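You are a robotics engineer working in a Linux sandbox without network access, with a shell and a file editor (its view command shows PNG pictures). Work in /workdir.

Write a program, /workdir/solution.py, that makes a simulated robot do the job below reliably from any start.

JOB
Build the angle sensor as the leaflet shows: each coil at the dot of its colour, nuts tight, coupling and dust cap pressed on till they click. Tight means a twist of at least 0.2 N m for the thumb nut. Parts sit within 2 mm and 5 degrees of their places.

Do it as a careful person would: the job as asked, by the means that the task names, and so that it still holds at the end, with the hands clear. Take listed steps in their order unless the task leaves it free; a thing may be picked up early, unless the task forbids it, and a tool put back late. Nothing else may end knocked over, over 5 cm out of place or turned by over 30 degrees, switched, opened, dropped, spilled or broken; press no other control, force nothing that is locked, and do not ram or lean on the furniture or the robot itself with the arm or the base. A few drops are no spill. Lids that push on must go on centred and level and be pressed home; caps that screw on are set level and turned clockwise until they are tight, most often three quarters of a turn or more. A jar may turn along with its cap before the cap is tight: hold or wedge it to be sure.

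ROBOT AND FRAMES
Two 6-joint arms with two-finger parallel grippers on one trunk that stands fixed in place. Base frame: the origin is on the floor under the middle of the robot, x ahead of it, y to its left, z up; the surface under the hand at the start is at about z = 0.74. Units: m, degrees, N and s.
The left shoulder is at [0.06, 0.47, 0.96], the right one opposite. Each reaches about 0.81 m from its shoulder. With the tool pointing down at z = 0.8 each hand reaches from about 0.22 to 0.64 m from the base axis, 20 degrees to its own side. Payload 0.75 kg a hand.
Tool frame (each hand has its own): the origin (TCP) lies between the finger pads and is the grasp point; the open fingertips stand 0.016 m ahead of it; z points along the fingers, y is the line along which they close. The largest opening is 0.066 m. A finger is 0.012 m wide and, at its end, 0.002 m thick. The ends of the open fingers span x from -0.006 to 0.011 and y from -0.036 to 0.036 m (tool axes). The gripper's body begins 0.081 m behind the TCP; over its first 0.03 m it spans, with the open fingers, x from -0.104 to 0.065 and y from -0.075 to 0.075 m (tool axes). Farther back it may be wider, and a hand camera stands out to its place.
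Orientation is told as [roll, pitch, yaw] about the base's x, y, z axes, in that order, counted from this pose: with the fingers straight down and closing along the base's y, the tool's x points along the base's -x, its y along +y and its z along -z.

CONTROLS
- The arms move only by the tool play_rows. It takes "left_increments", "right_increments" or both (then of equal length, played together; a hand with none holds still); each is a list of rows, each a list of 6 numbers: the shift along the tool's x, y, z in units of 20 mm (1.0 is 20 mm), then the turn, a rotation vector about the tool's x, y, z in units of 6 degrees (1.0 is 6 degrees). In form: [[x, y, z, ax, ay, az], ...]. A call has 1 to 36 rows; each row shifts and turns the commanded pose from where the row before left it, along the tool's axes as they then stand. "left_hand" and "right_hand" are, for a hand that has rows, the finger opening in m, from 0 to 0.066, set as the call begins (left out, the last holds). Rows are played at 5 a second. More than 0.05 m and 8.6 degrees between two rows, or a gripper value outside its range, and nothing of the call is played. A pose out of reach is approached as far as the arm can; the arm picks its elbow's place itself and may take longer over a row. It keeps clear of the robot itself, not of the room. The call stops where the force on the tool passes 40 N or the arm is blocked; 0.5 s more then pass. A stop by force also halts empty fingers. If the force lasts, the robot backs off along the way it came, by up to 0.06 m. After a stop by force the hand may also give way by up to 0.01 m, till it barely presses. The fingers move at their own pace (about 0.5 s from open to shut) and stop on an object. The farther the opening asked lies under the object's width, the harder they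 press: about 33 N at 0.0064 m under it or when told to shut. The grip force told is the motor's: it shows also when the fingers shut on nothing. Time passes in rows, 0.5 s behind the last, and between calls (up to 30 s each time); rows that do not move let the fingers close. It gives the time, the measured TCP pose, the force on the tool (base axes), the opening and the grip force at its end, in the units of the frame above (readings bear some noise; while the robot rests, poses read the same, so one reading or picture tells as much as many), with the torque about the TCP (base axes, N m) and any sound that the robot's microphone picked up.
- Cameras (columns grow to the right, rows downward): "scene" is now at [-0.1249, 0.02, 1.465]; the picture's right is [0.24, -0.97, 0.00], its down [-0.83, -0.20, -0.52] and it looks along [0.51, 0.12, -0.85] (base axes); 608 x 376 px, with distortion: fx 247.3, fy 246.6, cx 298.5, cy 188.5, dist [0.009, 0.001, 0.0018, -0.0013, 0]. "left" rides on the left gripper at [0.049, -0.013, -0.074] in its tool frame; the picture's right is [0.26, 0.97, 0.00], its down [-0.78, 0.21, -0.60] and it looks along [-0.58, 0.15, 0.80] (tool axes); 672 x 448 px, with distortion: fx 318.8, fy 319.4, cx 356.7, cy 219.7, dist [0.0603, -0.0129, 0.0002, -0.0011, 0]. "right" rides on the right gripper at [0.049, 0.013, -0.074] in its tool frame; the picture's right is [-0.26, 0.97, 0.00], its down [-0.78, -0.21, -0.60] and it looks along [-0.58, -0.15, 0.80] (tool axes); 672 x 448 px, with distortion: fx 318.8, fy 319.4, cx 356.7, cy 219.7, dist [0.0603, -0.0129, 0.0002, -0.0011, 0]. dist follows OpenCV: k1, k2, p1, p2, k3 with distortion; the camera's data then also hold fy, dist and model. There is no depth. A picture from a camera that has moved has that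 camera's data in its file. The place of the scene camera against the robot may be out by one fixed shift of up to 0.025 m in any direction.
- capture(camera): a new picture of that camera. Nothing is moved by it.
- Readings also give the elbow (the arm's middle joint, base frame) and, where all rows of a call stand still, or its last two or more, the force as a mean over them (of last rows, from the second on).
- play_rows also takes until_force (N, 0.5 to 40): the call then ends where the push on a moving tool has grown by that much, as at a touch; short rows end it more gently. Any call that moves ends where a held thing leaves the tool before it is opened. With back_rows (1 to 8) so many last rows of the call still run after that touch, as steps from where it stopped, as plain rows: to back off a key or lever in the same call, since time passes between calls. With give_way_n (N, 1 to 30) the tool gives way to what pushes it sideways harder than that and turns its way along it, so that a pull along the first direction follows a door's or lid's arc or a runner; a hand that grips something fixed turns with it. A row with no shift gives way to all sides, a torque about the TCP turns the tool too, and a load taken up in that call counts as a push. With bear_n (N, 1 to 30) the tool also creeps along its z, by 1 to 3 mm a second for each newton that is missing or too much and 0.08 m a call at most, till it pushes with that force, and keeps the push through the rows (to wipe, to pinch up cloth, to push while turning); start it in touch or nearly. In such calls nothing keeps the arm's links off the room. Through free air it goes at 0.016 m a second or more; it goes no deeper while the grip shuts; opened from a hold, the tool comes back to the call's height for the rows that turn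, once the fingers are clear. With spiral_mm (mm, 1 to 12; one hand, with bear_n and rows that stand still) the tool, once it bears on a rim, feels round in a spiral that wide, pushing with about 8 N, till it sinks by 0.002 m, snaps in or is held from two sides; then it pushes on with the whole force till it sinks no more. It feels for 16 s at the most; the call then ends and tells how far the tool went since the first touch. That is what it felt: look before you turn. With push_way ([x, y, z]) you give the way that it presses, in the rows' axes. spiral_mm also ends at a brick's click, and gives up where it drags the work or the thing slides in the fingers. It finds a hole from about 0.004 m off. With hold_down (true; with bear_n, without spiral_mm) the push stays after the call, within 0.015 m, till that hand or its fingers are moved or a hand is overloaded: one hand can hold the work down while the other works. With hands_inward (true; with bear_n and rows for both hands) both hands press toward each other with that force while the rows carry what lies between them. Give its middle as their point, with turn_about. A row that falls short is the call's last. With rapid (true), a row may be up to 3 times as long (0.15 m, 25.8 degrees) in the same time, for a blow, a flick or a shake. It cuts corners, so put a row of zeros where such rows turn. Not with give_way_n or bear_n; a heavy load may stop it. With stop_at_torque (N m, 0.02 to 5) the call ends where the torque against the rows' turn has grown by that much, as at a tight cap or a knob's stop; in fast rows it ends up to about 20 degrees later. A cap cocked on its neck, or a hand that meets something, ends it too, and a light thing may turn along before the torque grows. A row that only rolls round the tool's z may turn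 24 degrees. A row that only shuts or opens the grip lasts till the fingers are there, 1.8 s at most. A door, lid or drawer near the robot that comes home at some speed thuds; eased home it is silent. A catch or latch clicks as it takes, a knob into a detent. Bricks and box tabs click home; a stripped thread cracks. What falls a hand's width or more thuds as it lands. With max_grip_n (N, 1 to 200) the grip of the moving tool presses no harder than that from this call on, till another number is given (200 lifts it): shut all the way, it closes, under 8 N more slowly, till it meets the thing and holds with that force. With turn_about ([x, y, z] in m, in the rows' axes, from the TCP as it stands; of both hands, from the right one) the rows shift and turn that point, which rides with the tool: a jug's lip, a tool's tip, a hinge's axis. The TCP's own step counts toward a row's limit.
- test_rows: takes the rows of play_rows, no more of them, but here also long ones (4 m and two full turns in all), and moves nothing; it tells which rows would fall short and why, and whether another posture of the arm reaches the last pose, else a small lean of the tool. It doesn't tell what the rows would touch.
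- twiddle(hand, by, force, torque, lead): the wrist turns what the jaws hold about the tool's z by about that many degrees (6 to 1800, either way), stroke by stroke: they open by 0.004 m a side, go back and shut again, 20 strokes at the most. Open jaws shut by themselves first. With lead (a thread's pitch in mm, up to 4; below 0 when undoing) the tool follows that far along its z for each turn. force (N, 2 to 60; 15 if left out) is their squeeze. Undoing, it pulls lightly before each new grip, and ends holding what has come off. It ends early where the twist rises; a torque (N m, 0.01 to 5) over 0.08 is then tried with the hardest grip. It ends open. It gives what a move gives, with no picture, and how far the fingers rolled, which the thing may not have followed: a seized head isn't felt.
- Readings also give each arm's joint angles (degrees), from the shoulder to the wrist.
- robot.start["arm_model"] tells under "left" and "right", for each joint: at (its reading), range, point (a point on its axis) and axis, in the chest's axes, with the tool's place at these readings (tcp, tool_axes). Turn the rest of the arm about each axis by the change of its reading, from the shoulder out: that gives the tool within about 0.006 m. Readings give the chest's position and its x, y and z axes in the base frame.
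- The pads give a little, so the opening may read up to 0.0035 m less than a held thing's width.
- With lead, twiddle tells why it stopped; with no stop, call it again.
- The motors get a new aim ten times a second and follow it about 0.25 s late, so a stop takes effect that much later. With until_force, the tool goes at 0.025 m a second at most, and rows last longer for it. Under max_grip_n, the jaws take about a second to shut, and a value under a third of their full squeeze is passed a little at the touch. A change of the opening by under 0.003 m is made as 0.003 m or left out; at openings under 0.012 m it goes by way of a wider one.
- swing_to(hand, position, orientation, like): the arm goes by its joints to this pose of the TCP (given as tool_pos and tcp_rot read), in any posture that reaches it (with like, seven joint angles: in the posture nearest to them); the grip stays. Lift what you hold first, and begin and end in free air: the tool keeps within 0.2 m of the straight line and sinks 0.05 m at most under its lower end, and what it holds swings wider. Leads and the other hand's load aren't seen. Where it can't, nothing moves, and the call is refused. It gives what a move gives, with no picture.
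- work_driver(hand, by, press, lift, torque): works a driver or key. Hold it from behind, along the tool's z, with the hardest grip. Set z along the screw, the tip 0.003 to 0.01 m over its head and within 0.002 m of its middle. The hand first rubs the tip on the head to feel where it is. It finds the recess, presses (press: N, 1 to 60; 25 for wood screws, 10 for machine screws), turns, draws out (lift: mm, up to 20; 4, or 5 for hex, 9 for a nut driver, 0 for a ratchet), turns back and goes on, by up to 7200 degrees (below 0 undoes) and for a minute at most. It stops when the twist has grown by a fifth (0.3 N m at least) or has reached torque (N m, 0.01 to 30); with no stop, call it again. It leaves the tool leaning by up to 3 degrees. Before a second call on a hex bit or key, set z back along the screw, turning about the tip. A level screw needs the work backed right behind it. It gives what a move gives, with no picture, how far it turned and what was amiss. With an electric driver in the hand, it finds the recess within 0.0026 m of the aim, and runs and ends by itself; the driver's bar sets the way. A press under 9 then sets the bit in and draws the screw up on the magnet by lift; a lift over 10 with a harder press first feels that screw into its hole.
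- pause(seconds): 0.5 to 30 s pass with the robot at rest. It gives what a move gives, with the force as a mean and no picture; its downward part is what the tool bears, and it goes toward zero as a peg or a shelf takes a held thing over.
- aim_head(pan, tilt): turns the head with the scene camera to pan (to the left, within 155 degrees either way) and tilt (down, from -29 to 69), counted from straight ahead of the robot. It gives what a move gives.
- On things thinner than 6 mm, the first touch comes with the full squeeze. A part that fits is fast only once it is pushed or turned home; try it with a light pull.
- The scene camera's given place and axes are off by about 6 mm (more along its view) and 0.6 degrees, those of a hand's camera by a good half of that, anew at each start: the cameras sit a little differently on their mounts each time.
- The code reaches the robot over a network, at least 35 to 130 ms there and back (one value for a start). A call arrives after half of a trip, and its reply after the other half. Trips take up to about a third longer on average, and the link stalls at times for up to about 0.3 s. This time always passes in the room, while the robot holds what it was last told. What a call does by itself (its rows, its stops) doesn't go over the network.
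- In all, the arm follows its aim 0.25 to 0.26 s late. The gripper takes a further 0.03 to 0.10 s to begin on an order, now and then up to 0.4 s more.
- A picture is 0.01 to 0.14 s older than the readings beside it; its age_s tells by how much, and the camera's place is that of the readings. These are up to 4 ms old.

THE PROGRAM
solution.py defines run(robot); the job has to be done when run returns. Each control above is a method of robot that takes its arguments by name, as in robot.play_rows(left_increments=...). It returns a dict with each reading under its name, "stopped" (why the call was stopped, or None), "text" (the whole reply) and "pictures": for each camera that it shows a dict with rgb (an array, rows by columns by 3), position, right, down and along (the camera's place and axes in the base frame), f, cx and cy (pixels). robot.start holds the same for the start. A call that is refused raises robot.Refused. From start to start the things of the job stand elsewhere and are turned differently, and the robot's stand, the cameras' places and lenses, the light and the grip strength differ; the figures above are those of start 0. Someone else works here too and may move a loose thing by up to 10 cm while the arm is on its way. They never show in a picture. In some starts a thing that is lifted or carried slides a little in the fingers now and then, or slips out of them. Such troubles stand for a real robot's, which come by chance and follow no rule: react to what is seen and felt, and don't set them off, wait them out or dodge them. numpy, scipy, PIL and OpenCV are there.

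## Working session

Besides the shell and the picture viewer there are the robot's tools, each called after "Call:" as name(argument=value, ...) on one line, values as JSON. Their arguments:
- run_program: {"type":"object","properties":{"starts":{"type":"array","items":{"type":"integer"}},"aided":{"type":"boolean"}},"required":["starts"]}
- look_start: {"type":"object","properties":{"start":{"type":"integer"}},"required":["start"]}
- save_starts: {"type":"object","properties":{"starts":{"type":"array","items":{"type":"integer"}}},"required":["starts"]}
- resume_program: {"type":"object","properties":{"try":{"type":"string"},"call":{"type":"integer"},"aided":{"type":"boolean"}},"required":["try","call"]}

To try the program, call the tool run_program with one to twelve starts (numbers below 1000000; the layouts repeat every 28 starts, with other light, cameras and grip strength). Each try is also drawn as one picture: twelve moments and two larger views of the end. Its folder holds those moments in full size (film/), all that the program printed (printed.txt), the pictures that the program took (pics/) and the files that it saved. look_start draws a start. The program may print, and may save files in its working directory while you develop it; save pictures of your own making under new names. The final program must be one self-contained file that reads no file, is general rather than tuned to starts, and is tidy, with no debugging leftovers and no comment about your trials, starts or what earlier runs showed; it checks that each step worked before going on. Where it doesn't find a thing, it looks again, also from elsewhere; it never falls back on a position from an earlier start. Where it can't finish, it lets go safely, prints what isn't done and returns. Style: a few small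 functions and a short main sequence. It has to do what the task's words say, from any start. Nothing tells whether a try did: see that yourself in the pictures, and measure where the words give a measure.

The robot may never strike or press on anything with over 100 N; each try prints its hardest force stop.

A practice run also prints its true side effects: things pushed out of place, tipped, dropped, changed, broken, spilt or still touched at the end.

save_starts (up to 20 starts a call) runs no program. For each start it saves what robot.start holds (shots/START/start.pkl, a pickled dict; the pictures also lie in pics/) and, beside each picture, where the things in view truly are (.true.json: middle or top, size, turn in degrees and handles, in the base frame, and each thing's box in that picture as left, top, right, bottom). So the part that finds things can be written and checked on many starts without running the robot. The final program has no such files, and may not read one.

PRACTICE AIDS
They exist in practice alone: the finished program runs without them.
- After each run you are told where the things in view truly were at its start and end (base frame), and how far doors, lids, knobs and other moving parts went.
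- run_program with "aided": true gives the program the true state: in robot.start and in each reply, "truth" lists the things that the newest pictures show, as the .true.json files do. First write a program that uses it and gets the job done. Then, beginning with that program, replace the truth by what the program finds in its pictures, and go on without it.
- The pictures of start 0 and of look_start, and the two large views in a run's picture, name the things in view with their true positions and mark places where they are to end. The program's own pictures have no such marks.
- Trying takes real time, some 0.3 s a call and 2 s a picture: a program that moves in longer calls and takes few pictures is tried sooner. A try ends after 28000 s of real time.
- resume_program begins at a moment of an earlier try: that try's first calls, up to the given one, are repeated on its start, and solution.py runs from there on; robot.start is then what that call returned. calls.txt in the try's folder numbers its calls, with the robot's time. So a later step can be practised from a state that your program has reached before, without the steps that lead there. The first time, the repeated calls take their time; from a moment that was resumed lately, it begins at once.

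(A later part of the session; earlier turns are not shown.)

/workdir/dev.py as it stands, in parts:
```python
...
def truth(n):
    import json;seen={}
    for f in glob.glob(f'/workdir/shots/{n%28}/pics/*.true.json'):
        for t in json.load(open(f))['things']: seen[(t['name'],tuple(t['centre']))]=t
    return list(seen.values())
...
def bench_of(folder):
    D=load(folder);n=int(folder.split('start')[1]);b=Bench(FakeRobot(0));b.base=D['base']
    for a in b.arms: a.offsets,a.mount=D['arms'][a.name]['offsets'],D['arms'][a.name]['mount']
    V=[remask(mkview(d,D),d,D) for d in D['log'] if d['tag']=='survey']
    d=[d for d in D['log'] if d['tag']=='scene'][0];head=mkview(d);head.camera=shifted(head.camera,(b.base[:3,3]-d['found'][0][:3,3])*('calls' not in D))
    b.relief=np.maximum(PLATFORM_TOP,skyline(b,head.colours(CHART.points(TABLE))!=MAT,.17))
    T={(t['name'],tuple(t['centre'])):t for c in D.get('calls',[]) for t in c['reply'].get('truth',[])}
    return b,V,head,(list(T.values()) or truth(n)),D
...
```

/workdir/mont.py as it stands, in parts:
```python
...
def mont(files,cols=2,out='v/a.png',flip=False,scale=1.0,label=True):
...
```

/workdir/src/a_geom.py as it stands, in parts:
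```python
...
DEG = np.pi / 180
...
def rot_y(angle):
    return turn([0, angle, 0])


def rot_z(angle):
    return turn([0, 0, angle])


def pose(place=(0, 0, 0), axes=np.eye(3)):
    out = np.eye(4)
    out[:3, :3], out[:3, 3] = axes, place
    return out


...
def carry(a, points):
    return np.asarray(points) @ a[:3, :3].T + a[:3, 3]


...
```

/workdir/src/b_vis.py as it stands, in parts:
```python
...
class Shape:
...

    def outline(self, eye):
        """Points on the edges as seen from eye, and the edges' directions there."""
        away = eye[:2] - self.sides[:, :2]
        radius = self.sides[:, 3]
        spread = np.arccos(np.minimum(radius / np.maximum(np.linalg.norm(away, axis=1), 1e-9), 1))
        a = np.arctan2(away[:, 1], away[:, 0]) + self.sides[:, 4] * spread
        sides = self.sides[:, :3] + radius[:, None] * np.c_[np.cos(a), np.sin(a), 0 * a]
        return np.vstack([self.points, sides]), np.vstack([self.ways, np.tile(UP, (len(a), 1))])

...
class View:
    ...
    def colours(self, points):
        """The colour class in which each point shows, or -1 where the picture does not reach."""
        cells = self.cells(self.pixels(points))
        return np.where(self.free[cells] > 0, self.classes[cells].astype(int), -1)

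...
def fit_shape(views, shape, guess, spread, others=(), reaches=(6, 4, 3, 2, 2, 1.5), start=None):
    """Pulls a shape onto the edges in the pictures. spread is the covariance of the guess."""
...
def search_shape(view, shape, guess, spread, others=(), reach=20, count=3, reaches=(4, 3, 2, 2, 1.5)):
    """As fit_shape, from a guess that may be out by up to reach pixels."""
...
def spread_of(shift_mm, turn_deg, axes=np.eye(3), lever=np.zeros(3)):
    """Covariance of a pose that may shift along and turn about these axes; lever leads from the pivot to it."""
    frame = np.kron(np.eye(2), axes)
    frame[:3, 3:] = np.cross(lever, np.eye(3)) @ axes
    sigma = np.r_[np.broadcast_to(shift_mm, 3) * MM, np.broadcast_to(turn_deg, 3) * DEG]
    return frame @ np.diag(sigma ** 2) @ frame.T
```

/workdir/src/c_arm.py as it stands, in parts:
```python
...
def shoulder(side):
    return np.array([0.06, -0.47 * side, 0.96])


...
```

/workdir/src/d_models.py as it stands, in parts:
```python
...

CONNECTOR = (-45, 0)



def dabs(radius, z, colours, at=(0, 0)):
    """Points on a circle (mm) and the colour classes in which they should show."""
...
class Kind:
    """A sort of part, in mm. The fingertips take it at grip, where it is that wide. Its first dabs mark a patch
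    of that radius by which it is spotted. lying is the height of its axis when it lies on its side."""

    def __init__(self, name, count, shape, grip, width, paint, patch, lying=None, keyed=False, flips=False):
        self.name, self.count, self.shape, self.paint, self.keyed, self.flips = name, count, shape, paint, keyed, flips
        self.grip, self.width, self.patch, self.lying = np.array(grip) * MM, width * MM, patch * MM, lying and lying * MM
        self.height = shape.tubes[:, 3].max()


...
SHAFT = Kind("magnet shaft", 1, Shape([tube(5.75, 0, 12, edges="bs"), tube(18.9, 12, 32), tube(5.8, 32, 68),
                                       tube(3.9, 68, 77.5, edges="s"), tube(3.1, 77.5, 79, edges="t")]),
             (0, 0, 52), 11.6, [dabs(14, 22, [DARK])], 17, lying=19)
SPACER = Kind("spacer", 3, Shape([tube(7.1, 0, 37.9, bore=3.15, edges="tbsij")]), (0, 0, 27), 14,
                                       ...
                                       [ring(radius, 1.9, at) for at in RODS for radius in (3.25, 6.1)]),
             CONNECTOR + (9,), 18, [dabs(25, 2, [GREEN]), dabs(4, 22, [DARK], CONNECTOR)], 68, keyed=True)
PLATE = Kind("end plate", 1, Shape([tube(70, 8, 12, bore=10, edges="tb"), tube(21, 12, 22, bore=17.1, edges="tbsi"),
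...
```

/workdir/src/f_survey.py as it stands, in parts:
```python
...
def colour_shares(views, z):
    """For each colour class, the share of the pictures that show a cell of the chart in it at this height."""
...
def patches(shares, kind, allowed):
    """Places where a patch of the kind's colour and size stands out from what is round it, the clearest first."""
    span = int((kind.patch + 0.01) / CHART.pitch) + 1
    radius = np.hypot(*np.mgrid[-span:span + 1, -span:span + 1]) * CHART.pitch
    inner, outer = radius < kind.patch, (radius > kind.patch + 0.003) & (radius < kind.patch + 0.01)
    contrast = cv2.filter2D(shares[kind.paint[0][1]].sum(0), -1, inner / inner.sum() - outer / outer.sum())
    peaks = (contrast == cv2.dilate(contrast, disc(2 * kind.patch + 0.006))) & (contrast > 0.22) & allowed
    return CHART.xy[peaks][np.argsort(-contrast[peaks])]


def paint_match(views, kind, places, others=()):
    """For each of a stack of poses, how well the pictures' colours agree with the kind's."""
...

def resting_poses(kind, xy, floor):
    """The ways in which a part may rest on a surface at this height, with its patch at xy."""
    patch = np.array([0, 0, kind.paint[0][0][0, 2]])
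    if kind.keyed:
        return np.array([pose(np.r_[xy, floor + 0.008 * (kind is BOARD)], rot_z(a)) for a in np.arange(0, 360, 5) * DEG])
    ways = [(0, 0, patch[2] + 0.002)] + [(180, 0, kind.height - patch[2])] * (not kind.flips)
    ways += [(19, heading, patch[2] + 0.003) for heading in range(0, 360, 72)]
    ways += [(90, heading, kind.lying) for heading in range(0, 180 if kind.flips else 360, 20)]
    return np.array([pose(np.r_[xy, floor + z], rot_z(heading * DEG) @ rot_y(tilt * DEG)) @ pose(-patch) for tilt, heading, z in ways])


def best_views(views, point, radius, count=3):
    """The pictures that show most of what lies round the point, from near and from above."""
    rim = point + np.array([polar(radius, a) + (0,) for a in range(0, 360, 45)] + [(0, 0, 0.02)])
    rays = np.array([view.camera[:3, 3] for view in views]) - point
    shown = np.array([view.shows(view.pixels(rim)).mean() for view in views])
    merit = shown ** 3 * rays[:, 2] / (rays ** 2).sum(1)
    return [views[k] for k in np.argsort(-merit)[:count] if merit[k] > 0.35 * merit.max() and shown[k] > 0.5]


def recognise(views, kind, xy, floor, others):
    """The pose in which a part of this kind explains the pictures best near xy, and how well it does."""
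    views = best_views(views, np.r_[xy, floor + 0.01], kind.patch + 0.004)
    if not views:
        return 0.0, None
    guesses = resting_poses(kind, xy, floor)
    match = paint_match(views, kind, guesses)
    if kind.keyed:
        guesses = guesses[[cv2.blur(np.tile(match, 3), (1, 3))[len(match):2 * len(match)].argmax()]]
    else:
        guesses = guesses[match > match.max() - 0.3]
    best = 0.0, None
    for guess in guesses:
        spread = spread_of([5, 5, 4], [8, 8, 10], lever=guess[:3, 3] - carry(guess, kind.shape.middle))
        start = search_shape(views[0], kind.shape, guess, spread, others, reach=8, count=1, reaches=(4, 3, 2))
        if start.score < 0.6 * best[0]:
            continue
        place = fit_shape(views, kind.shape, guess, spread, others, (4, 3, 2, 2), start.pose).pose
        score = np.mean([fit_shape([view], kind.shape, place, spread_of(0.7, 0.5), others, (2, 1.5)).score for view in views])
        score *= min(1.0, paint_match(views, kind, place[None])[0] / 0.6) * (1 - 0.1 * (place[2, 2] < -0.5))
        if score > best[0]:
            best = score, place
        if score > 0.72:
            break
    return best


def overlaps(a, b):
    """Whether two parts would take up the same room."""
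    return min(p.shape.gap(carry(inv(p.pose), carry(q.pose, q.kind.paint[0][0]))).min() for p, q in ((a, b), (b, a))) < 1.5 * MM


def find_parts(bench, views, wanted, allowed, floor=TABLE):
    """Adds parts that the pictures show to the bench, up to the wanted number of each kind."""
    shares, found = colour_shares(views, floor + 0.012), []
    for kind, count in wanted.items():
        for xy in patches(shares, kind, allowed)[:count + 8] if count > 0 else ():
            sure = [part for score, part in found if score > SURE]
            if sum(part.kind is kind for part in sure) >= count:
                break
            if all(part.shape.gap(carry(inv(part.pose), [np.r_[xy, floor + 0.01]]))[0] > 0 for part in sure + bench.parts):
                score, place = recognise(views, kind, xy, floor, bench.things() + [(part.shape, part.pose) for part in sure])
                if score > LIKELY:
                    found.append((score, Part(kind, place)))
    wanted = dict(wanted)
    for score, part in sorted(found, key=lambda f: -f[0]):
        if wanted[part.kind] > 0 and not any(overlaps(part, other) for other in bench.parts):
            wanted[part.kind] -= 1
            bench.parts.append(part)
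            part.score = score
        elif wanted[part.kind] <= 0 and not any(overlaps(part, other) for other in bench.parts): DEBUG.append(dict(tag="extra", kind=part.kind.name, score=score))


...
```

```bash
cd /workdir && cat dev.py both.sh t34.py t36.py mont.py; ls exp runs | head -150; cat exp/e17.py
```

```text
import pickle,sys,glob,time
for _f in sorted(glob.glob('/workdir/src/*.py')): exec(compile(open(_f).read(),_f,'exec'))
from mont import mont
np.set_printoptions(precision=2,suppress=True,linewidth=200)
def campose(p):
    U,_,V=np.linalg.svd(np.stack([p['right'],p['down'],p['along']],1)); return pose(p['position'],U@V)
def darkmask(v):
    d=(v.smooth.max(2)<62).astype(np.uint8); d=cv2.morphologyEx(d,cv2.MORPH_OPEN,np.ones((5,5)))
    n,lab=cv2.connectedComponents(d); m=np.isin(lab,[l for l in set(lab[330,[5,100,570,666]])|set(lab[440,[60,150,560,620]]) if l])
    v.free&=1-cv2.dilate(m.astype(np.uint8),np.ones((7,7)))
def draw(v,items,s=2,crop=None,others=()):
    im=cv2.resize(v.rgb[...,::-1],None,fx=s,fy=s,interpolation=cv2.INTER_CUBIC)
    allp=[]
    for sh,T in items:
        e=visible_edges(v,sh,T,[o for o in list(items)+list(others) if o[1] is not T])
        allp.append(e.pixels)
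        for p in e.pixels: cv2.circle(im,tuple(np.rint(((p+.5)*s-.5)*16).astype(int)),14,(255,0,255),-1,cv2.LINE_AA,4)
    if crop:
        P=np.vstack(allp); c=(P.min(0)+P.max(0))/2*s if len(P) else np.array([300,200])*s
        im=cv2.getRectSubPix(im,(crop,crop) if np.isscalar(crop) else crop,tuple(map(float,np.rint(c))))
    return im
def refine(fn,G,obs,free,spread=None,reaches=(4,3,2,1.5,1.5),gs=2.0,shared=False):
    """obs: list of [view,pose,others]; refines the geometry G[free] with each pose free (prior: spread)."""
    G=dict(G);n=len(free);prior=np.linalg.inv(spread_of(20,10) if spread is None else spread);G0=dict(G);P0=[o[1].copy() for o in obs]
    for reach in reaches:
        S=fn(G);D=[]
        for k in free:
            g=dict(G);g[k]+=1e-4;D.append(fn(g))
        rows=[]
        for o in obs:
            v,T=o[:2];e=visible_edges(v,S,T,o[2] if len(o)>2 else ())
            off,w=find_edges(v,e,reach);eye=carry(inv(T),v.camera[:3,3]);J=edge_gains(v,e,T[:3,3])
            p0=S.outline(eye)[0];Jg=[]
            for d in D:
                p1=d.outline(eye)[0]
                Jg.append((((p1-p0)[e.index]@T[:3,:3].T)*J[:,:3]).sum(1)/1e-4 if len(p1)==len(p0) else 0*off)
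            rows.append((np.c_[np.array(Jg).T,J],off,w))
        x=np.zeros((len(obs),n+6))
        for it in range(3):
            H=np.eye(n)/gs**2;b=np.array([G0[k]-G[k] for k in free])/gs**2;st=[]
            for (J,off,w),xi,o,p0 in zip(rows,x,obs,P0):
                t=w/(1+((off-J@xi)/(0.45*reach))**2)**2;A=J.T@(t[:,None]*J);c=J.T@(t*off);A[n:,n:]+=prior;c[n:]-=prior@step_between(p0,o[1])
                K=np.linalg.inv(A[n:,n:]);H+=A[:n,:n]-A[:n,n:]@K@A[n:,:n];b+=c[:n]-A[:n,n:]@K@c[n:];st.append((K,A,c))
            g=np.linalg.solve(H,b)
            x=np.array([np.r_[g,K@(c[n:]-A[n:,:n]@g)] for K,A,c in st])
        for k,d in zip(free,g): G[k]+=d
        for o,xi in zip(obs,x): o[1]=nudged(o[1],xi[n:])
    sd=np.sqrt(np.diag(np.linalg.inv(H)))
    print(', '.join('%s=%.2f'%(k,G[k])+('(%.1f)'%s if s>0.1 else '') for k,s in zip(free,sd)))
    return G
class FakeRobot:
    def __init__(s,n): s.start=pickle.load(open(f'/workdir/shots/{n}/start.pkl','rb'))
def load(folder,name='log.pkl'):
    D=pickle.load(open(f'{folder}/{name}','rb'))
    for d in D['log']:
        if 'pic' in d:
            d['pic']['rgb']=cv2.imdecode(d['pic']['rgb'],1)
    return D
def mkview(d,D=None):
    v=View(d['pic'],d['camera']);v.free=np.unpackbits(d['free'])[:v.free.size].reshape(v.free.shape)
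    if D is not None and d.get('read') is not None:
        a=D['arms'][d['h']];v.camera=tool_pose(SIDES[d['h']],d['read']+a['offsets'])@a['mount']
    return v
def truth(n):
    import json;seen={}
    for f in glob.glob(f'/workdir/shots/{n%28}/pics/*.true.json'):
        for t in json.load(open(f))['things']: seen[(t['name'],tuple(t['centre']))]=t
    return list(seen.values())
def remask(v,d,D):
    a=Arm.__new__(Arm);a.width=d['w'];a.mount=D['arms'][d['h']]['mount'];v.free[:]=0;v.free[3:-3,3:-3]=1;a.mask_fingers(v);return v
def surveys(n,run='010'):
    D=load(f'runs/{run}_start{n}');return D,[remask(mkview(d,D),d,D) for d in D['log'] if d['tag']=='survey']
def crop_up(v,p,size_mm,out=260,im=None,s=1):
    """crop round point p, turned so that world up is up"""
    c=v.pixels(np.array(p));u=v.pixels(np.array(p)+[0,0,.01])-c;k=out/(size_mm*MM*319/np.linalg.norm(v.camera[:3,3]-p))
    M=cv2.getRotationMatrix2D(tuple(map(float,(c+.5)*s-.5)),np.degrees(np.arctan2(u[0],-u[1])),k/s);M[:,2]+=out/2-((c+.5)*s-.5)
    return cv2.warpAffine((255*(v.rgb[...,::-1]/255.)**.75).astype(np.uint8) if im is None else im,M,(out,out),flags=cv2.INTER_CUBIC)
def bench_of(folder):
    D=load(folder);n=int(folder.split('start')[1]);b=Bench(FakeRobot(0));b.base=D['base']
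    for a in b.arms: a.offsets,a.mount=D['arms'][a.name]['offsets'],D['arms'][a.name]['mount']
    V=[remask(mkview(d,D),d,D) for d in D['log'] if d['tag']=='survey']
    d=[d for d in D['log'] if d['tag']=='scene'][0];head=mkview(d);head.camera=shifted(head.camera,(b.base[:3,3]-d['found'][0][:3,3])*('calls' not in D))
    b.relief=np.maximum(PLATFORM_TOP,skyline(b,head.colours(CHART.points(TABLE))!=MAT,.17))
    T={(t['name'],tuple(t['centre'])):t for c in D.get('calls',[]) for t in c['reply'].get('truth',[])}
    return b,V,head,(list(T.values()) or truth(n)),D
SETS=[f'runs/010_start{n}' for n in(0,3,6,15,21,22)]+[f'runs/035_start{n}' for n in(29,30,37,42,51,54,55)]
NAME={'circuit board':'round circuit board','bearing':'ball bearing','coupling':'shaft coupling'}
def tname(k): return 'coil' if 'coil' in k.name else NAME.get(k.name,k.name)
export OPENBLAS_NUM_THREADS=1 OMP_NUM_THREADS=1
(python t34.py 0 1 2 3 4 5 6 >/tmp/o1 2>&1 & python t34.py 7 8 9 10 11 12 >/tmp/o2 2>&1; wait); cat /tmp/o1 /tmp/o2; python -c "
from mont import *
mont(['v/m0.png','v/m7.png'],1,label=False)"
from dev import *
ims=[]
for f in [SETS[int(a)] for a in sys.argv[1:]]:
    b,V,head,T,D=bench_of(f);t0=time.time();DEBUG.clear()
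    b.top=work_top(b,head);allowed=b.top&~on_fixture(b,CHART.points(TABLE))
    find_parts(b,V,{k:k.count for k in KINDS},allowed);t1=time.time();chart_table(b,V,head)
    pair=[(p,min([t for t in T if t['name']==tname(p.kind)],key=lambda t:np.linalg.norm(p.middle-t['centre']),default=None)) for p in b.parts]
    off=np.median([p.middle-t['centre'] for p,t in pair if t],0)*[1,1,0];out=[];G=[(p.middle,np.array(t['centre'])) for p,t in pair if t and np.linalg.norm(p.middle-off-t['centre'])<.02];A,B=np.array(G).transpose(1,0,2);x=least_squares(lambda x:(A@rot_z(x[2]).T+[x[0],x[1],0]-B)[:,:2].ravel()*1e3,[0,0,0],loss='soft_l1').x;fix=pose([x[0],x[1],0],rot_z(x[2]))
    for p,t in pair:
        tilt=np.arccos(abs(p.pose[2,2]) if p.kind.flips else p.pose[2,2])/DEG;e=(carry(fix,p.middle)-t['centre'])/MM if t else np.ones(3)*99
        known=np.linalg.norm(e)<25
        if p.score<.55 or (known and (np.linalg.norm(e)>4 or abs(tilt-t['tilt'])>10)) or (not known and (tilt>10 or p.kind not in(NUT,CAP,COUPLING))): out.append('%s %.2f %s %.0f/%s'%(p.kind.name,p.score,e.round(0) if known else p.middle,tilt,t['tilt'] if known else '?'))
    print(f[5:],len(b.parts),'%.0fs %.1fs'%(t1-t0,time.time()-t1),[k.name for k in KINDS if sum(p.kind is k for p in b.parts)<k.count],out,[(d['kind'],float(round(d['score'],2))) for d in DEBUG if d['score']>.45])
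    im=head.sample(head.rgb,head.pixels(CHART.points(TABLE)))[...,::-1].copy();im[b.relief>.741]=np.c_[np.clip((b.relief[b.relief>.741]-.74)*900+120,0,255)]*[1,0,1];im[~b.top]//=2;im[~b.bare&b.top&(b.relief<.741)]=(0,160,255)
    for p in b.parts:
        for q in carry(p.pose,p.shape.points): im[CHART.cells(q)]=255
    ims.append(im[::-1,::-1][30:270,30:450].copy())
mont(ims,4,out='v/m%s.png'%sys.argv[1])
from dev import *
ims=[]
for i,k in((6,SHAFT),(9,SHAFT),(8,SHAFT),(2,SHAFT),(7,BOARD),(0,BOARD),(1,BOARD)):
    b,V,head,T,D=bench_of(SETS[i]);t=[t for t in T if t['name']==tname(k)][0];c=np.array(t['centre']);S=colour_shares(V,TABLE+.012);top=work_top(b,head)
    C=patches(S,k,top);d=np.linalg.norm(C-c[:2],axis=1);j=d.argmin() if len(d) else -1;xy=C[j] if j>=0 and d[j]<.04 else c[:2]
    s,P=recognise(V,k,xy,TABLE,[]);print(SETS[i],'rank',j,len(C),'dist',d[j] if j>=0 else 0,s,P[:3,2],t['tilt'])
    W=best_views(V,np.r_[xy,.75],k.patch+.004);row=[draw(v,[(k.shape,P)],s=1.5 if k is SHAFT else 1,crop=220) for v in W];ims.append(np.vstack(row+[np.zeros((220,220,3),np.uint8)]*(3-len(row))))
mont(ims,7)
import cv2,numpy as np,sys,glob
def mont(files,cols=2,out='v/a.png',flip=False,scale=1.0,label=True):
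    ims=[]
    for f in files:
        i=cv2.imread(f) if isinstance(f,str) else f
        if flip: i=i[::-1,::-1].copy()
        if scale!=1: i=cv2.resize(i,None,fx=scale,fy=scale,interpolation=cv2.INTER_AREA if scale<1 else cv2.INTER_CUBIC)
        if label and isinstance(f,str): cv2.putText(i,f.split('/')[-1][:-4],(3,14),0,0.5,(0,255,255),1)
        ims.append(i)
    h=max(i.shape[0] for i in ims); w=max(i.shape[1] for i in ims)
    ims=[np.pad(i,((0,h-i.shape[0]),(0,w-i.shape[1]),(0,0))) for i in ims]
    while len(ims)%cols: ims.append(np.zeros_like(ims[0]))
    cv2.imwrite(out,np.vstack([np.hstack(ims[i:i+cols]) for i in range(0,len(ims),cols)]))
exp:
e1.py
e10.py
e11.py
e12.py
e13.py
e14.py
e15.py
e16.py
e17.py
e2.py
e3.py
e4.py
e5.py
e6.py
e7.py
e8.py
e9.py
kin.py
lib.py
peck.py

runs:
002_start1
004_start0
005_start0
006_start0
006_start1
007_start0
008_start3
008_start4
008_start5
008_start6
009_start0
009_start1
009_start2
010_start0
010_start15
010_start21
010_start22
010_start3
010_start6
011_start0
012_start0
013_start0
014_start0
015_start0
016_start0
017_start0
018_start0
019_start0
020_start0
021_start0
022_start0
023_start0
024_start0
025_start0
026_start0
027_start0
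028_start0
029_start0
030_start0
031_start0
032_start0
033_start0
034_start0
035_start29
035_start30
035_start32
035_start37
035_start38
035_start41
035_start42
035_start45
035_start47
035_start51
035_start54
035_start55
def run(robot):
    bench=recorded(robot)
    try:
        head=find_base(bench)
        print(np.round(sorted([d['fit'].score for d in DEBUG if d['tag']=='base'])[:3],2),bench.base[:2,3].round(4),round(yaw_of(bench.base)/DEG,2))
        DEBUG.append(dict(tag='head',view=head))
        survey_table(bench,head)
        for a in bench.arms: bench.park(a)
        checkpoint(bench)
    finally: dump(bench)
```

View /workdir/start0/pics/000_scene.png

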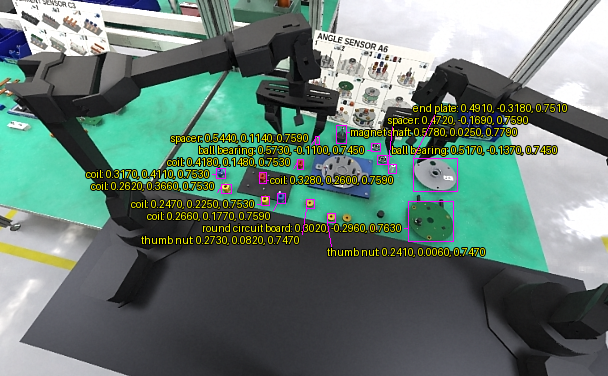

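```bash
cd /workdir && cat > t40.py <<'E'
from dev import *
b,V,head,T,D=bench_of(sys.argv[1])
print(len(V))
mont([v.rgb[...,::-1].copy() for v in V][:12],3,scale=.8)
E
python t40.py runs/035_start51; ls runs/034_start0 runs/034_start0/film | head -40; cat exp/e16.py
```

```text
21
runs/034_start0:
calls.txt
ck452.pkl
ck484.pkl
ck509.pkl
film
film.png
log.pkl
pics
printed.txt
solution.py

runs/034_start0/film:
00_580s.png
01_580s.png
02_617s.png
03_617s.png
04_652s.png
05_652s.png
06_687s.png
07_687s.png
08_724s.png
09_724s.png
10_758s.png
11_758s.png
def run(robot):
    bench,arm,part,hold,home,pts,seat,a,z=restore(robot,'033_start0',434);P=bench.parts
    try:
        let_go(bench,arm,part);bench.sensor=bench.sensor.joined(part.shape,seat[:3,3])
        for part,at,z in ((P[17],(-45,0),53),(P[18],(0,0),69)):
            part.kind=part.kind._replace(force=40)
            arm,hold=take(bench,part,bench.base@pose(np.r_[at,z]*MM),.03)
            hold,home,pts,seat=hover(bench,arm,part,hold,pose(np.r_[at,z]*MM),.011)
            def state(tag):
                r=arm.reply;snap(arm,'s');note(tag,np.round((carry(arm.tool,pts)[0]-bench.base[:3,3])/MM,1),np.round(r[arm.name+'_ft_force']),truly(bench,part.kind.name),heard(r))
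            checkpoint(bench,arm,part,hold,home,pts,seat)
            trim=np.zeros(6)
            for i in range(6):
                step,dz=peck(arm,lifted(home,.011),pts,trim);state('peck');trim-=.4*step*[1,1,0,0,0,0]
                if dz.mean()<-2*MM: break
            for F in (5,10,15,20,25,30):
                zz=(carry(arm.tool,pts)-carry(home,pts))[0,2]
                arm.follow([pressing(arm,lifted(home,zz),pts[0],F)]*3);state(F)
            let_go(bench,arm,part);arm.grip(OPEN);placed(bench,arm.look(),part,seat);bench.sensor=bench.sensor.joined(part.shape,seat[:3,3])
        checkpoint(bench)
    except Mishap: pass
    finally: dump(bench)
__n=note
def note(*a):
    if a[0] not in('gripped','sensor'): __n(*a)
```

View /workdir/v/a.png

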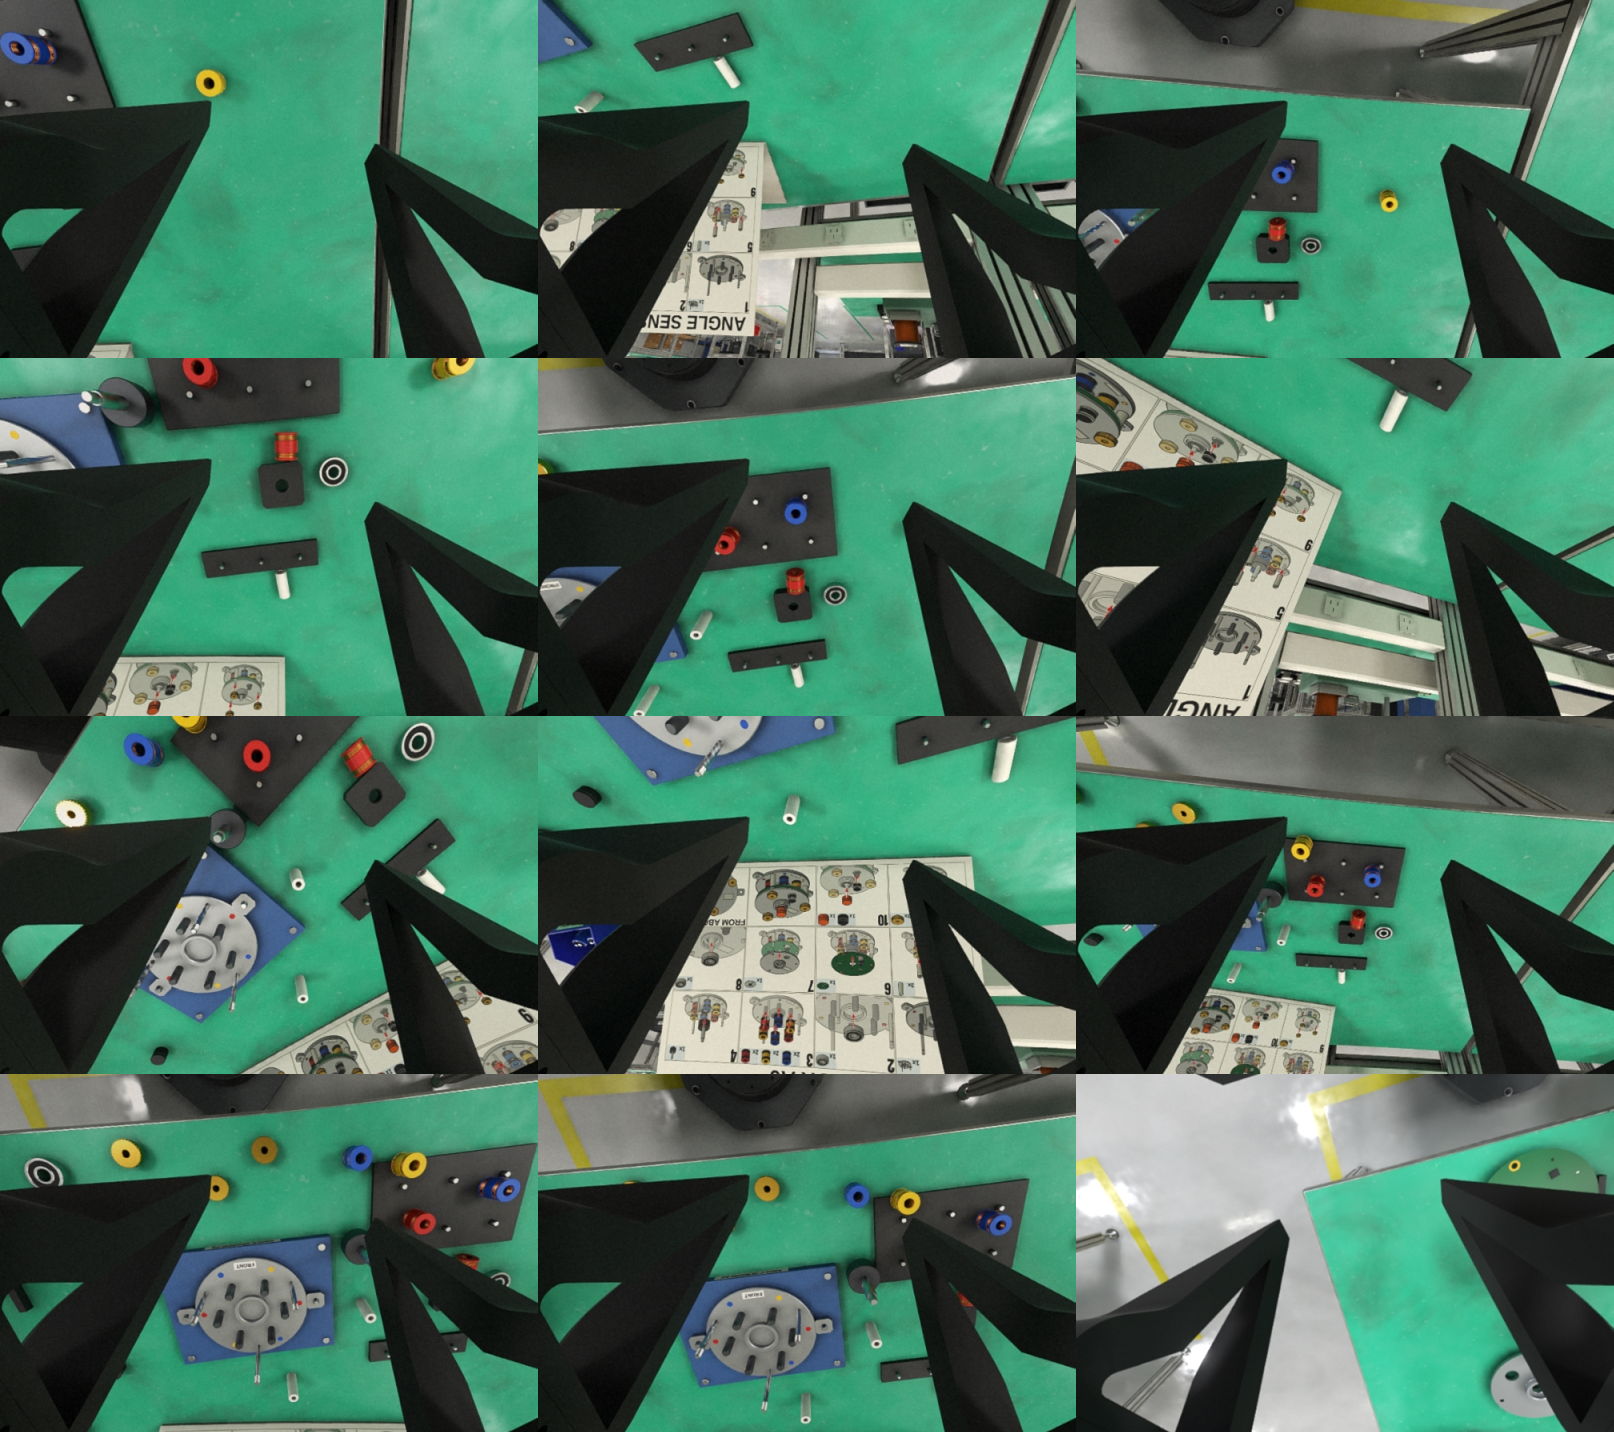

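View /workdir/runs/034_start0/film.png

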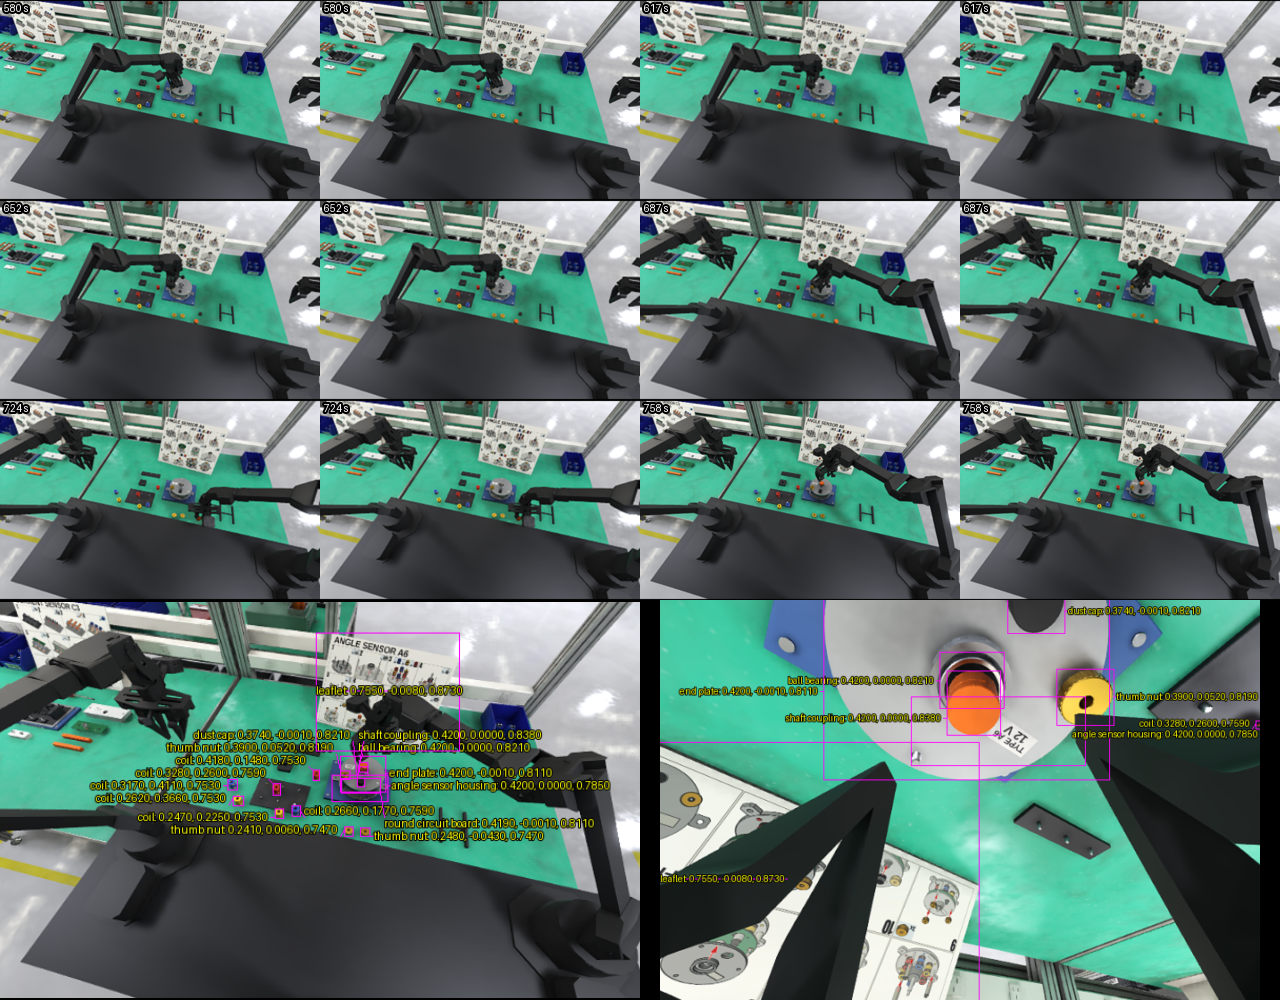

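```bash
cd /workdir && cat > t41.py <<'E'
from dev import *
import collections
C=collections.defaultdict(list)
for n in range(28):
    T=truth(n)
    h=[t for t in T if 'housing' in t['name']]
    for t in T:
        if t.get('tilt',0)>4: C[t['name']].append((n,t['tilt'],round(t['centre'][2]-.74,3)))
    if h: c=np.array(h[0]['centre']);print(n,[round(float(np.linalg.norm(c[:2]-shoulder(s)[:2])),2) for s in(-1,1)],end='; ')
print()
for k,v in C.items(): print(k,v)
print(set(t['name'] for n in range(28) for t in truth(n)))
E
python t41.py; sed -n 1,200p exp/e15.py | head -60
```

```text
magnet shaft [(1, 90, 0.019), (6, 90, 0.019), (9, 90, 0.019)]
coil [(2, 90, 0.012), (3, 18, 0.016), (5, 17, 0.016), (5, 20, 0.016), (6, 90, 0.012), (7, 21, 0.016), (8, 22, 0.016), (9, 17, 0.016), (14, 18, 0.016), (14, 90, 0.012), (15, 90, 0.012), (16, 23, 0.017), (17, 90, 0.012), (17, 21, 0.016), (18, 21, 0.016), (20, 16, 0.016), (20, 17, 0.016), (22, 19, 0.016), (22, 90, 0.012), (23, 90, 0.012), (24, 17, 0.016), (26, 22, 0.016), (26, 21, 0.016)]
round circuit board [(2, 6, 0.02), (4, 5, 0.019), (5, 8, 0.022), (7, 5, 0.019), (10, 8, 0.021), (14, 8, 0.022), (18, 5, 0.019), (21, 5, 0.019), (22, 9, 0.024), (24, 6, 0.02)]
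spacer [(15, 90, 0.006), (21, 90, 0.006), (21, 90, 0.006), (23, 90, 0.006)]
{'spacer', 'magnet shaft', 'round circuit board', 'end plate', 'ball bearing', 'thumb nut', 'coil'}
def run(robot):
    bench,=restore(robot,'025_start0',231);P=bench.parts
    try:
        part=P[1];part.kind=part.kind._replace(force=40)
        arm,hold=take(bench,part,bench.base@pose([0,0,.059]),.04)
        hold,home,pts,seat=hover(bench,arm,part,hold,pose([0,0,.059]),.02)
        if not pecks(arm,lifted(home,.02),pts,2.5): raise Mishap
        checkpoint(bench,arm,part,hold,home,pts,seat)
        for F in (5,5,8,8,12,12,16,20):
            ok=pecks(arm,lifted(home,.009),pts,2.5,1,force=F);v=snap(arm,'s');note(F,truly(bench,'shaft')[0][:3],truly(bench,'bearing')[-1][:3])
            if ok: break
        else: raise Mishap
        pecks(arm,lifted(home,.003),pts,1.5,3)
        fit_held(arm.look(),arm,part,hold,[(bench.sensor,bench.base)]);note(truly(bench,'bearing'))
        let_go(bench,arm,part)
        press(bench,arm,bench.base[:3,3]+[0,0,.069],home[:3,:3],.02,25)
        placed(bench,arm.look(),part,pose([0,0,.055]));bench.sensor=bench.sensor.joined(part.shape,[0,0,.055]);checkpoint(bench)
        part=P[14];part.kind=part.kind._replace(force=40)
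        arm,hold=take(bench,part,bench.base@pose(np.r_[RODS[1],55]*MM),.03)
        hold,home,pts,seat=hover(bench,arm,part,hold,pose(np.r_[RODS[1],52]*MM),.0054)
        pecks(arm,lifted(home,.0054),pts,2.5,4)
        fit_held(arm.look(),arm,part,hold,[(bench.sensor,bench.base)]);note(truly(bench,'nut'))
        checkpoint(bench,arm,part,hold,home,pts,seat)
    except Mishap: pass
    finally: dump(bench)
__n=note
def note(*a):
    if a[0] not in('loose','gripped','sensor'): __n(*a)
```

```bash
cd /workdir && python - <<'E'
import re
s=open('src/f_survey.py').read()
a=s.index('def resting_poses');b=s.index('def best_views')
s=s[:a]+'''def resting_poses(views, kind, xy, floor):
    """The ways in which a part may rest on a surface at this height with its patch at xy, where its colours fit."""
    if kind.keyed:
        flat = np.array([pose(np.r_[xy, floor + 0.006], rot_z(a)) for a in np.arange(0, 360, 5) * DEG])
        match = paint_match(views, kind, flat)
        best = flat[np.argmax(match + np.roll(match, 1) + np.roll(match, -1))]
        return [best @ pose([0, 0, z], rot_z(a * DEG)) for a in (0, -6, 6) for z in (0.003, -0.005)]
    patch = np.array([0, 0, kind.paint[0][0][0, 2]])
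    ways = [(0, 0, patch[2] + 0.002)] + [(180, 0, kind.height - patch[2])] * (kind.height < 0.02 and not kind.flips)
    ways += [(90, heading, kind.lying) for heading in range(0, 180 if kind.flips else 360, 20)]
    ways += [(19, heading, patch[2] + 0.003) for heading in range(0, 360, 72) if kind.height < 0.03]
    poses = np.array([pose(np.r_[xy, floor + z], rot_z(heading * DEG) @ rot_y(tilt * DEG)) @ pose(-patch) for tilt, heading, z in ways])
    match = paint_match(views, kind, poses)
    return poses[match > match.max() - 0.3]


'''+s[b:]
a=s.index('def recognise');b=s.index('def overlaps')
s=s[:a]+'''def agreement(views, kind, place, others):
    """How well a part in this pose explains the pictures' edges and colours."""
    edges = np.mean([fit_shape([view], kind.shape, place, spread_of(0.7, 0.5), others, (2, 1.5)).score for view in views])
    return edges * min(1.0, paint_match(views, kind, place[None])[0] / 0.6) / kind.clarity


def recognise(views, kind, xy, floor, others):
    """The pose in which a part of this kind explains the pictures best near xy, and how well it does."""
    views = best_views(views, np.r_[xy, floor + 0.01], kind.patch + 0.004)
    best, first = (0.0, None), 0.0
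    for guess in resting_poses(views, kind, xy, floor) if views else ():
        spread = spread_of([5, 5, 4 if len(views) > 1 else 2], [7, 7, 10], lever=guess[:3, 3] - carry(guess, kind.shape.middle))
        start = search_shape(views[0], kind.shape, guess, spread, others, 8, 1, (9, 7, 5, 4, 3, 2) if kind.keyed else (4, 3, 2))
        first = max(first, start.score)
        if start.score < max(0.7 * first, 0.2):
            continue
        place = fit_shape(views, kind.shape, guess, spread, others, (4, 3, 2, 2), start.pose).pose
        score = agreement(views, kind, place, others) * (1 - 0.1 * (place[2, 2] < -0.5))
        if score > best[0] and -0.005 < kind.shape.lowest(place) - floor < 0.016:
            best = score, place
        if best[0] > 0.78:
            break
    return best


'''+s[b:]
s=s.replace('''    shares, found = colour_shares(views, floor + 0.012), []
    for kind, count in wanted.items():
        for xy in patches(shares, kind, allowed)[:count + 8] if count > 0 else ():''','''    low, high, found = colour_shares(views, floor + 0.012), colour_shares(views, floor + 0.023), []
    for kind, count in wanted.items():
        for xy in patches(high if kind is SHAFT else low, kind, allowed)[:count + 14] if count > 0 else ():''')
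s=s.replace('''    inner, outer = radius < kind.patch, (radius > kind.patch + 0.003) & (radius < kind.patch + 0.01)
    contrast = cv2.filter2D(shares[kind.paint[0][1]].sum(0), -1, inner / inner.sum() - outer / outer.sum())
''','''    inner, outer = radius < kind.patch, (radius > kind.patch + 0.003) & (radius < kind.patch + 0.01)
    contrast = cv2.filter2D(shares[kind.paint[0][1]].sum(0), -1, inner / inner.sum() - 0.85 * outer / outer.sum())
''')
open('src/f_survey.py','w').write(s)
s=open('src/b_vis.py').read()
s=s.replace('''    def outline(self, eye):''','''    def lowest(self, place):
        """The height of the shape's lowest point in this pose."""
        x, y, z0, z1, radius, _ = self.tubes.T
        ends = carry(place, np.c_[np.r_[x, x], np.r_[y, y], np.r_[z0, z1]])
        return (ends[:, 2] - np.r_[radius, radius] * np.hypot(*place[:2, 2])).min()

    def outline(self, eye):''')
open('src/b_vis.py','w').write(s)
s=open('src/d_models.py').read()
s=s.replace('''lying is the height of its axis when it lies on its side."""''','''lying is the height of its axis when it lies on its side, and clarity
    how well its edges show at best."""''')
s=s.replace("keyed=False, flips=False):","keyed=False, flips=False, clarity=1.0):").replace("self.height = shape.tubes[:, 3].max()","self.height, self.clarity = shape.tubes[:, 3].max(), clarity")
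s=s.replace("17, lying=19)","17, lying=19, clarity=0.8)").replace("68, keyed=True)","68, keyed=True, clarity=0.9)").replace("CONNECTOR = (-45, 0)\n\n\n\n","CONNECTOR = (-45, 0)\n\n\n")
open('src/d_models.py','w').write(s)
E
bash both.sh
```

```text
Traceback (most recent call last):
  File "/workdir/t34.py", line 6, in <module>
    find_parts(b,V,{k:k.count for k in KINDS},allowed);t1=time.time();chart_table(b,V,head)
    ~~~~~~~~~~^^^^^^^^^^^^^^^^^^^^^^^^^^^^^^^^^^^^^^^^
  File "/workdir/src/f_survey.py", line 174, in find_parts
    score, place = recognise(views, kind, xy, floor, bench.things() + [(part.shape, part.pose) for part in sure])
                   ~~~~~~~~~^^^^^^^^^^^^^^^^^^^^^^^^^^^^^^^^^^^^^^^^^^^^^^^^^^^^^^^^^^^^^^^^^^^^^^^^^^^^^^^^^^^^^
  File "/workdir/src/f_survey.py", line 145, in recognise
    for guess in resting_poses(views, kind, xy, floor) if views else ():
                 ~~~~~~~~~~~~~^^^^^^^^^^^^^^^^^^^^^^^^
  File "/workdir/src/f_survey.py", line 118, in resting_poses
    ways = [(0, 0, patch[2] + 0.002)] + [(180, 0, kind.height - patch[2])] * (kind.height < 0.02 and not kind.flips)
                                        ~~~~~~~~~~~~~~~~~~~~~~~~~~~~~~~~~~~^~~~~~~~~~~~~~~~~~~~~~~~~~~~~~~~~~~~~~~~~
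TypeError: can't multiply sequence by non-int of type 'numpy.bool'
Traceback (most recent call last):
  File "/workdir/t34.py", line 6, in <module>
    find_parts(b,V,{k:k.count for k in KINDS},allowed);t1=time.time();chart_table(b,V,head)
    ~~~~~~~~~~^^^^^^^^^^^^^^^^^^^^^^^^^^^^^^^^^^^^^^^^
  File "/workdir/src/f_survey.py", line 174, in find_parts
    score, place = recognise(views, kind, xy, floor, bench.things() + [(part.shape, part.pose) for part in sure])
                   ~~~~~~~~~^^^^^^^^^^^^^^^^^^^^^^^^^^^^^^^^^^^^^^^^^^^^^^^^^^^^^^^^^^^^^^^^^^^^^^^^^^^^^^^^^^^^^
  File "/workdir/src/f_survey.py", line 145, in recognise
    for guess in resting_poses(views, kind, xy, floor) if views else ():
                 ~~~~~~~~~~~~~^^^^^^^^^^^^^^^^^^^^^^^^
  File "/workdir/src/f_survey.py", line 118, in resting_poses
    ways = [(0, 0, patch[2] + 0.002)] + [(180, 0, kind.height - patch[2])] * (kind.height < 0.02 and not kind.flips)
                                        ~~~~~~~~~~~~~~~~~~~~~~~~~~~~~~~~~~~^~~~~~~~~~~~~~~~~~~~~~~~~~~~~~~~~~~~~~~~~
TypeError: can't multiply sequence by non-int of type 'numpy.bool'
```

```bash
cd /workdir && sed -i 's/self.height, self.clarity = shape.tubes\[:, 3\].max(), clarity/self.height, self.clarity = float(shape.tubes[:, 3].max()), clarity/' src/d_models.py && bash both.sh
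```

```text
010_start0 19 5s 0.5s [] [] [('spacer', 0.51)]
010_start3 19 3s 0.5s [] [] []
010_start6 19 15s 0.5s [] ['blue coil 0.79 [ 5.  3. -3.] 22/0'] [('dust cap', 0.66), ('bearing', 0.49)]
010_start15 19 10s 0.5s [] ['bearing 0.79 [ 0.24 -0.04  0.76] 87/?'] [('bearing', 0.66)]
010_start21 19 12s 0.5s [] ['magnet shaft 0.89 [-0. -1.  5.] 0/0', 'spacer 0.85 [-1. -1. -5.] 0/0', 'blue coil 0.81 [ 0. -0. -4.] 1/0', 'dust cap 0.54 [0.2  0.34 0.75] 86/?'] [('dust cap', 0.46)]
010_start22 19 9s 0.5s [] ['thumb nut 0.75 [-0. -1.  3.] 13/0', 'red coil 0.53 [-1.  0.  1.] 19/19'] []
035_start29 19 6s 0.5s [] [] []
035_start30 19 4s 0.6s [] ['magnet shaft 1.01 [-1. -0.  4.] 0/0'] []
035_start37 19 11s 0.5s [] ['magnet shaft 0.54 [ 1. -0. -2.] 91/90'] []
035_start42 19 16s 0.5s [] ['thumb nut 0.59 [ 2. -1. -4.] 2/0'] []
035_start51 19 5s 0.5s [] [] []
035_start54 19 14s 0.5s [] [] []
035_start55 19 4s 0.5s [] [] []
```

```bash
cd /workdir && grep -h lean runs/0[12]*/printed.txt runs/03*/printed.txt | head; grep -h -A28 "take circuit" runs/02[2-6]_start0/printed.txt | tail -60 | cut -c1-150; cat runs/034_start0/printed.txt | cut -c1-170 | head -40
```

```text
lean 0.72 212 [0.28, 0.31, 0.94, 5.28, -5.62, 0.0]
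lean 0.36 91 [-0.11, 0.04, -0.15, 3.09, -3.12, -0.0]
lean 0.63 212 [-0.46, 0.08, 0.89, 0.06, -0.18, 0.0]
take dust cap right 0.09 0.0
loose 0.79 72 [-0.1, 0.0, 0.05, 0.14, -0.7, 0.02]
held 0.85 41 [-0.94, -0.2, 0.48, -0.29, 2.58, 0.04]
held 0.73 41 [0.15, 0.03, -0.01, -0.3, 0.58, 0.03]
CK 452 688.6
peck [-45.6, 0.3, 58.3] [6.0, 11.0, -0.0] [[-45.1, -0.3, 66.0, -79.0, 2]] 
5 [-45.3, 0.7, 54.7] [4.0, 6.0, 6.0] [[-45.1, -0.3, 62.0, -79.0, 3]] 
10 [-45.3, 0.8, 54.2] [1.0, 2.0, 12.0] [[-45.1, -0.3, 62.0, -79.0, 3]] 
15 [-45.4, 0.7, 53.3] [-3.0, -5.0, 14.0] [[-45.1, -0.3, 61.0, -79.0, 1]] {'heard': 'snap'}
20 [-45.4, 0.9, 53.2] [-2.0, -4.0, 23.0] [[-45.1, -0.3, 61.0, -79.0, 1]] 
25 [-45.4, 1.0, 52.4] [3.0, 7.0, 26.0] [[-45.1, -0.3, 61.0, -80.0, 1]] 
30 [-45.4, 1.0, 51.9] [1.0, 1.0, 29.0] [[-45.1, -0.3, 61.0, -80.0, 1]] 
PLACED 0.86 [-0.5, -0.5, 0.9, -2.5, 2.7, -0.0] [[-45.1, -0.3, 61.0, -80.0, 0]]
take coupling right 0.09 6.0
loose 0.9 83 [-0.34, -0.35, 0.19, 0.22, -0.26, 0.01]
held 0.89 48 [0.08, 0.37, 0.9, 0.19, 2.4, -0.06]
held 0.85 49 [-0.12, 0.04, 0.24, -0.04, 0.04, 0.01]
CK 484 732.1
peck [0.6, -0.3, 79.4] [3.0, 3.0, 3.0] [[0.9, -1.3, 88.0, -136.0, 3]] 
peck [-0.2, -0.4, 77.9] [9.0, 13.0, 1.0] [[-0.1, -1.3, 86.0, -136.0, 3]] 
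peck [-0.5, -0.8, 79.1] [8.0, 13.0, 3.0] [[-0.1, -1.3, 88.0, -136.0, 3]] 
peck [-0.9, -0.1, 77.9] [3.0, 5.0, 0.0] [[-0.1, -0.3, 87.0, -136.0, 3]] 
5 [-0.1, 0.2, 76.0] [-2.0, -2.0, 6.0] [[-0.1, -0.3, 85.0, -136.0, 3]] 
10 [0.1, 0.7, 74.7] [-0.0, 2.0, 10.0] [[0.9, -0.3, 83.0, -136.0, 3]] 
15 [0.3, 0.8, 73.6] [5.0, 6.0, 16.0] [[0.9, -0.3, 82.0, -136.0, 3]] 
20 [-0.3, -0.1, 68.6] [4.0, 6.0, 18.0] [[-0.1, -0.3, 78.0, -136.0, 2]] {'heard': 'snap'}
25 [0.4, 1.0, 68.2] [7.0, 9.0, 28.0] [[0.9, 0.7, 78.0, -136.0, 0]] 
30 [0.1, 0.7, 68.1] [1.0, 2.0, 28.0] [[0.9, -0.3, 78.0, -136.0, 0]] 
PLACED 0.88 [0.2, 0.5, 0.2, -0.3, 1.3, -0.0] [[0.9, 0.7, 78.0, -136.0, 0]]
CK 509 None
```

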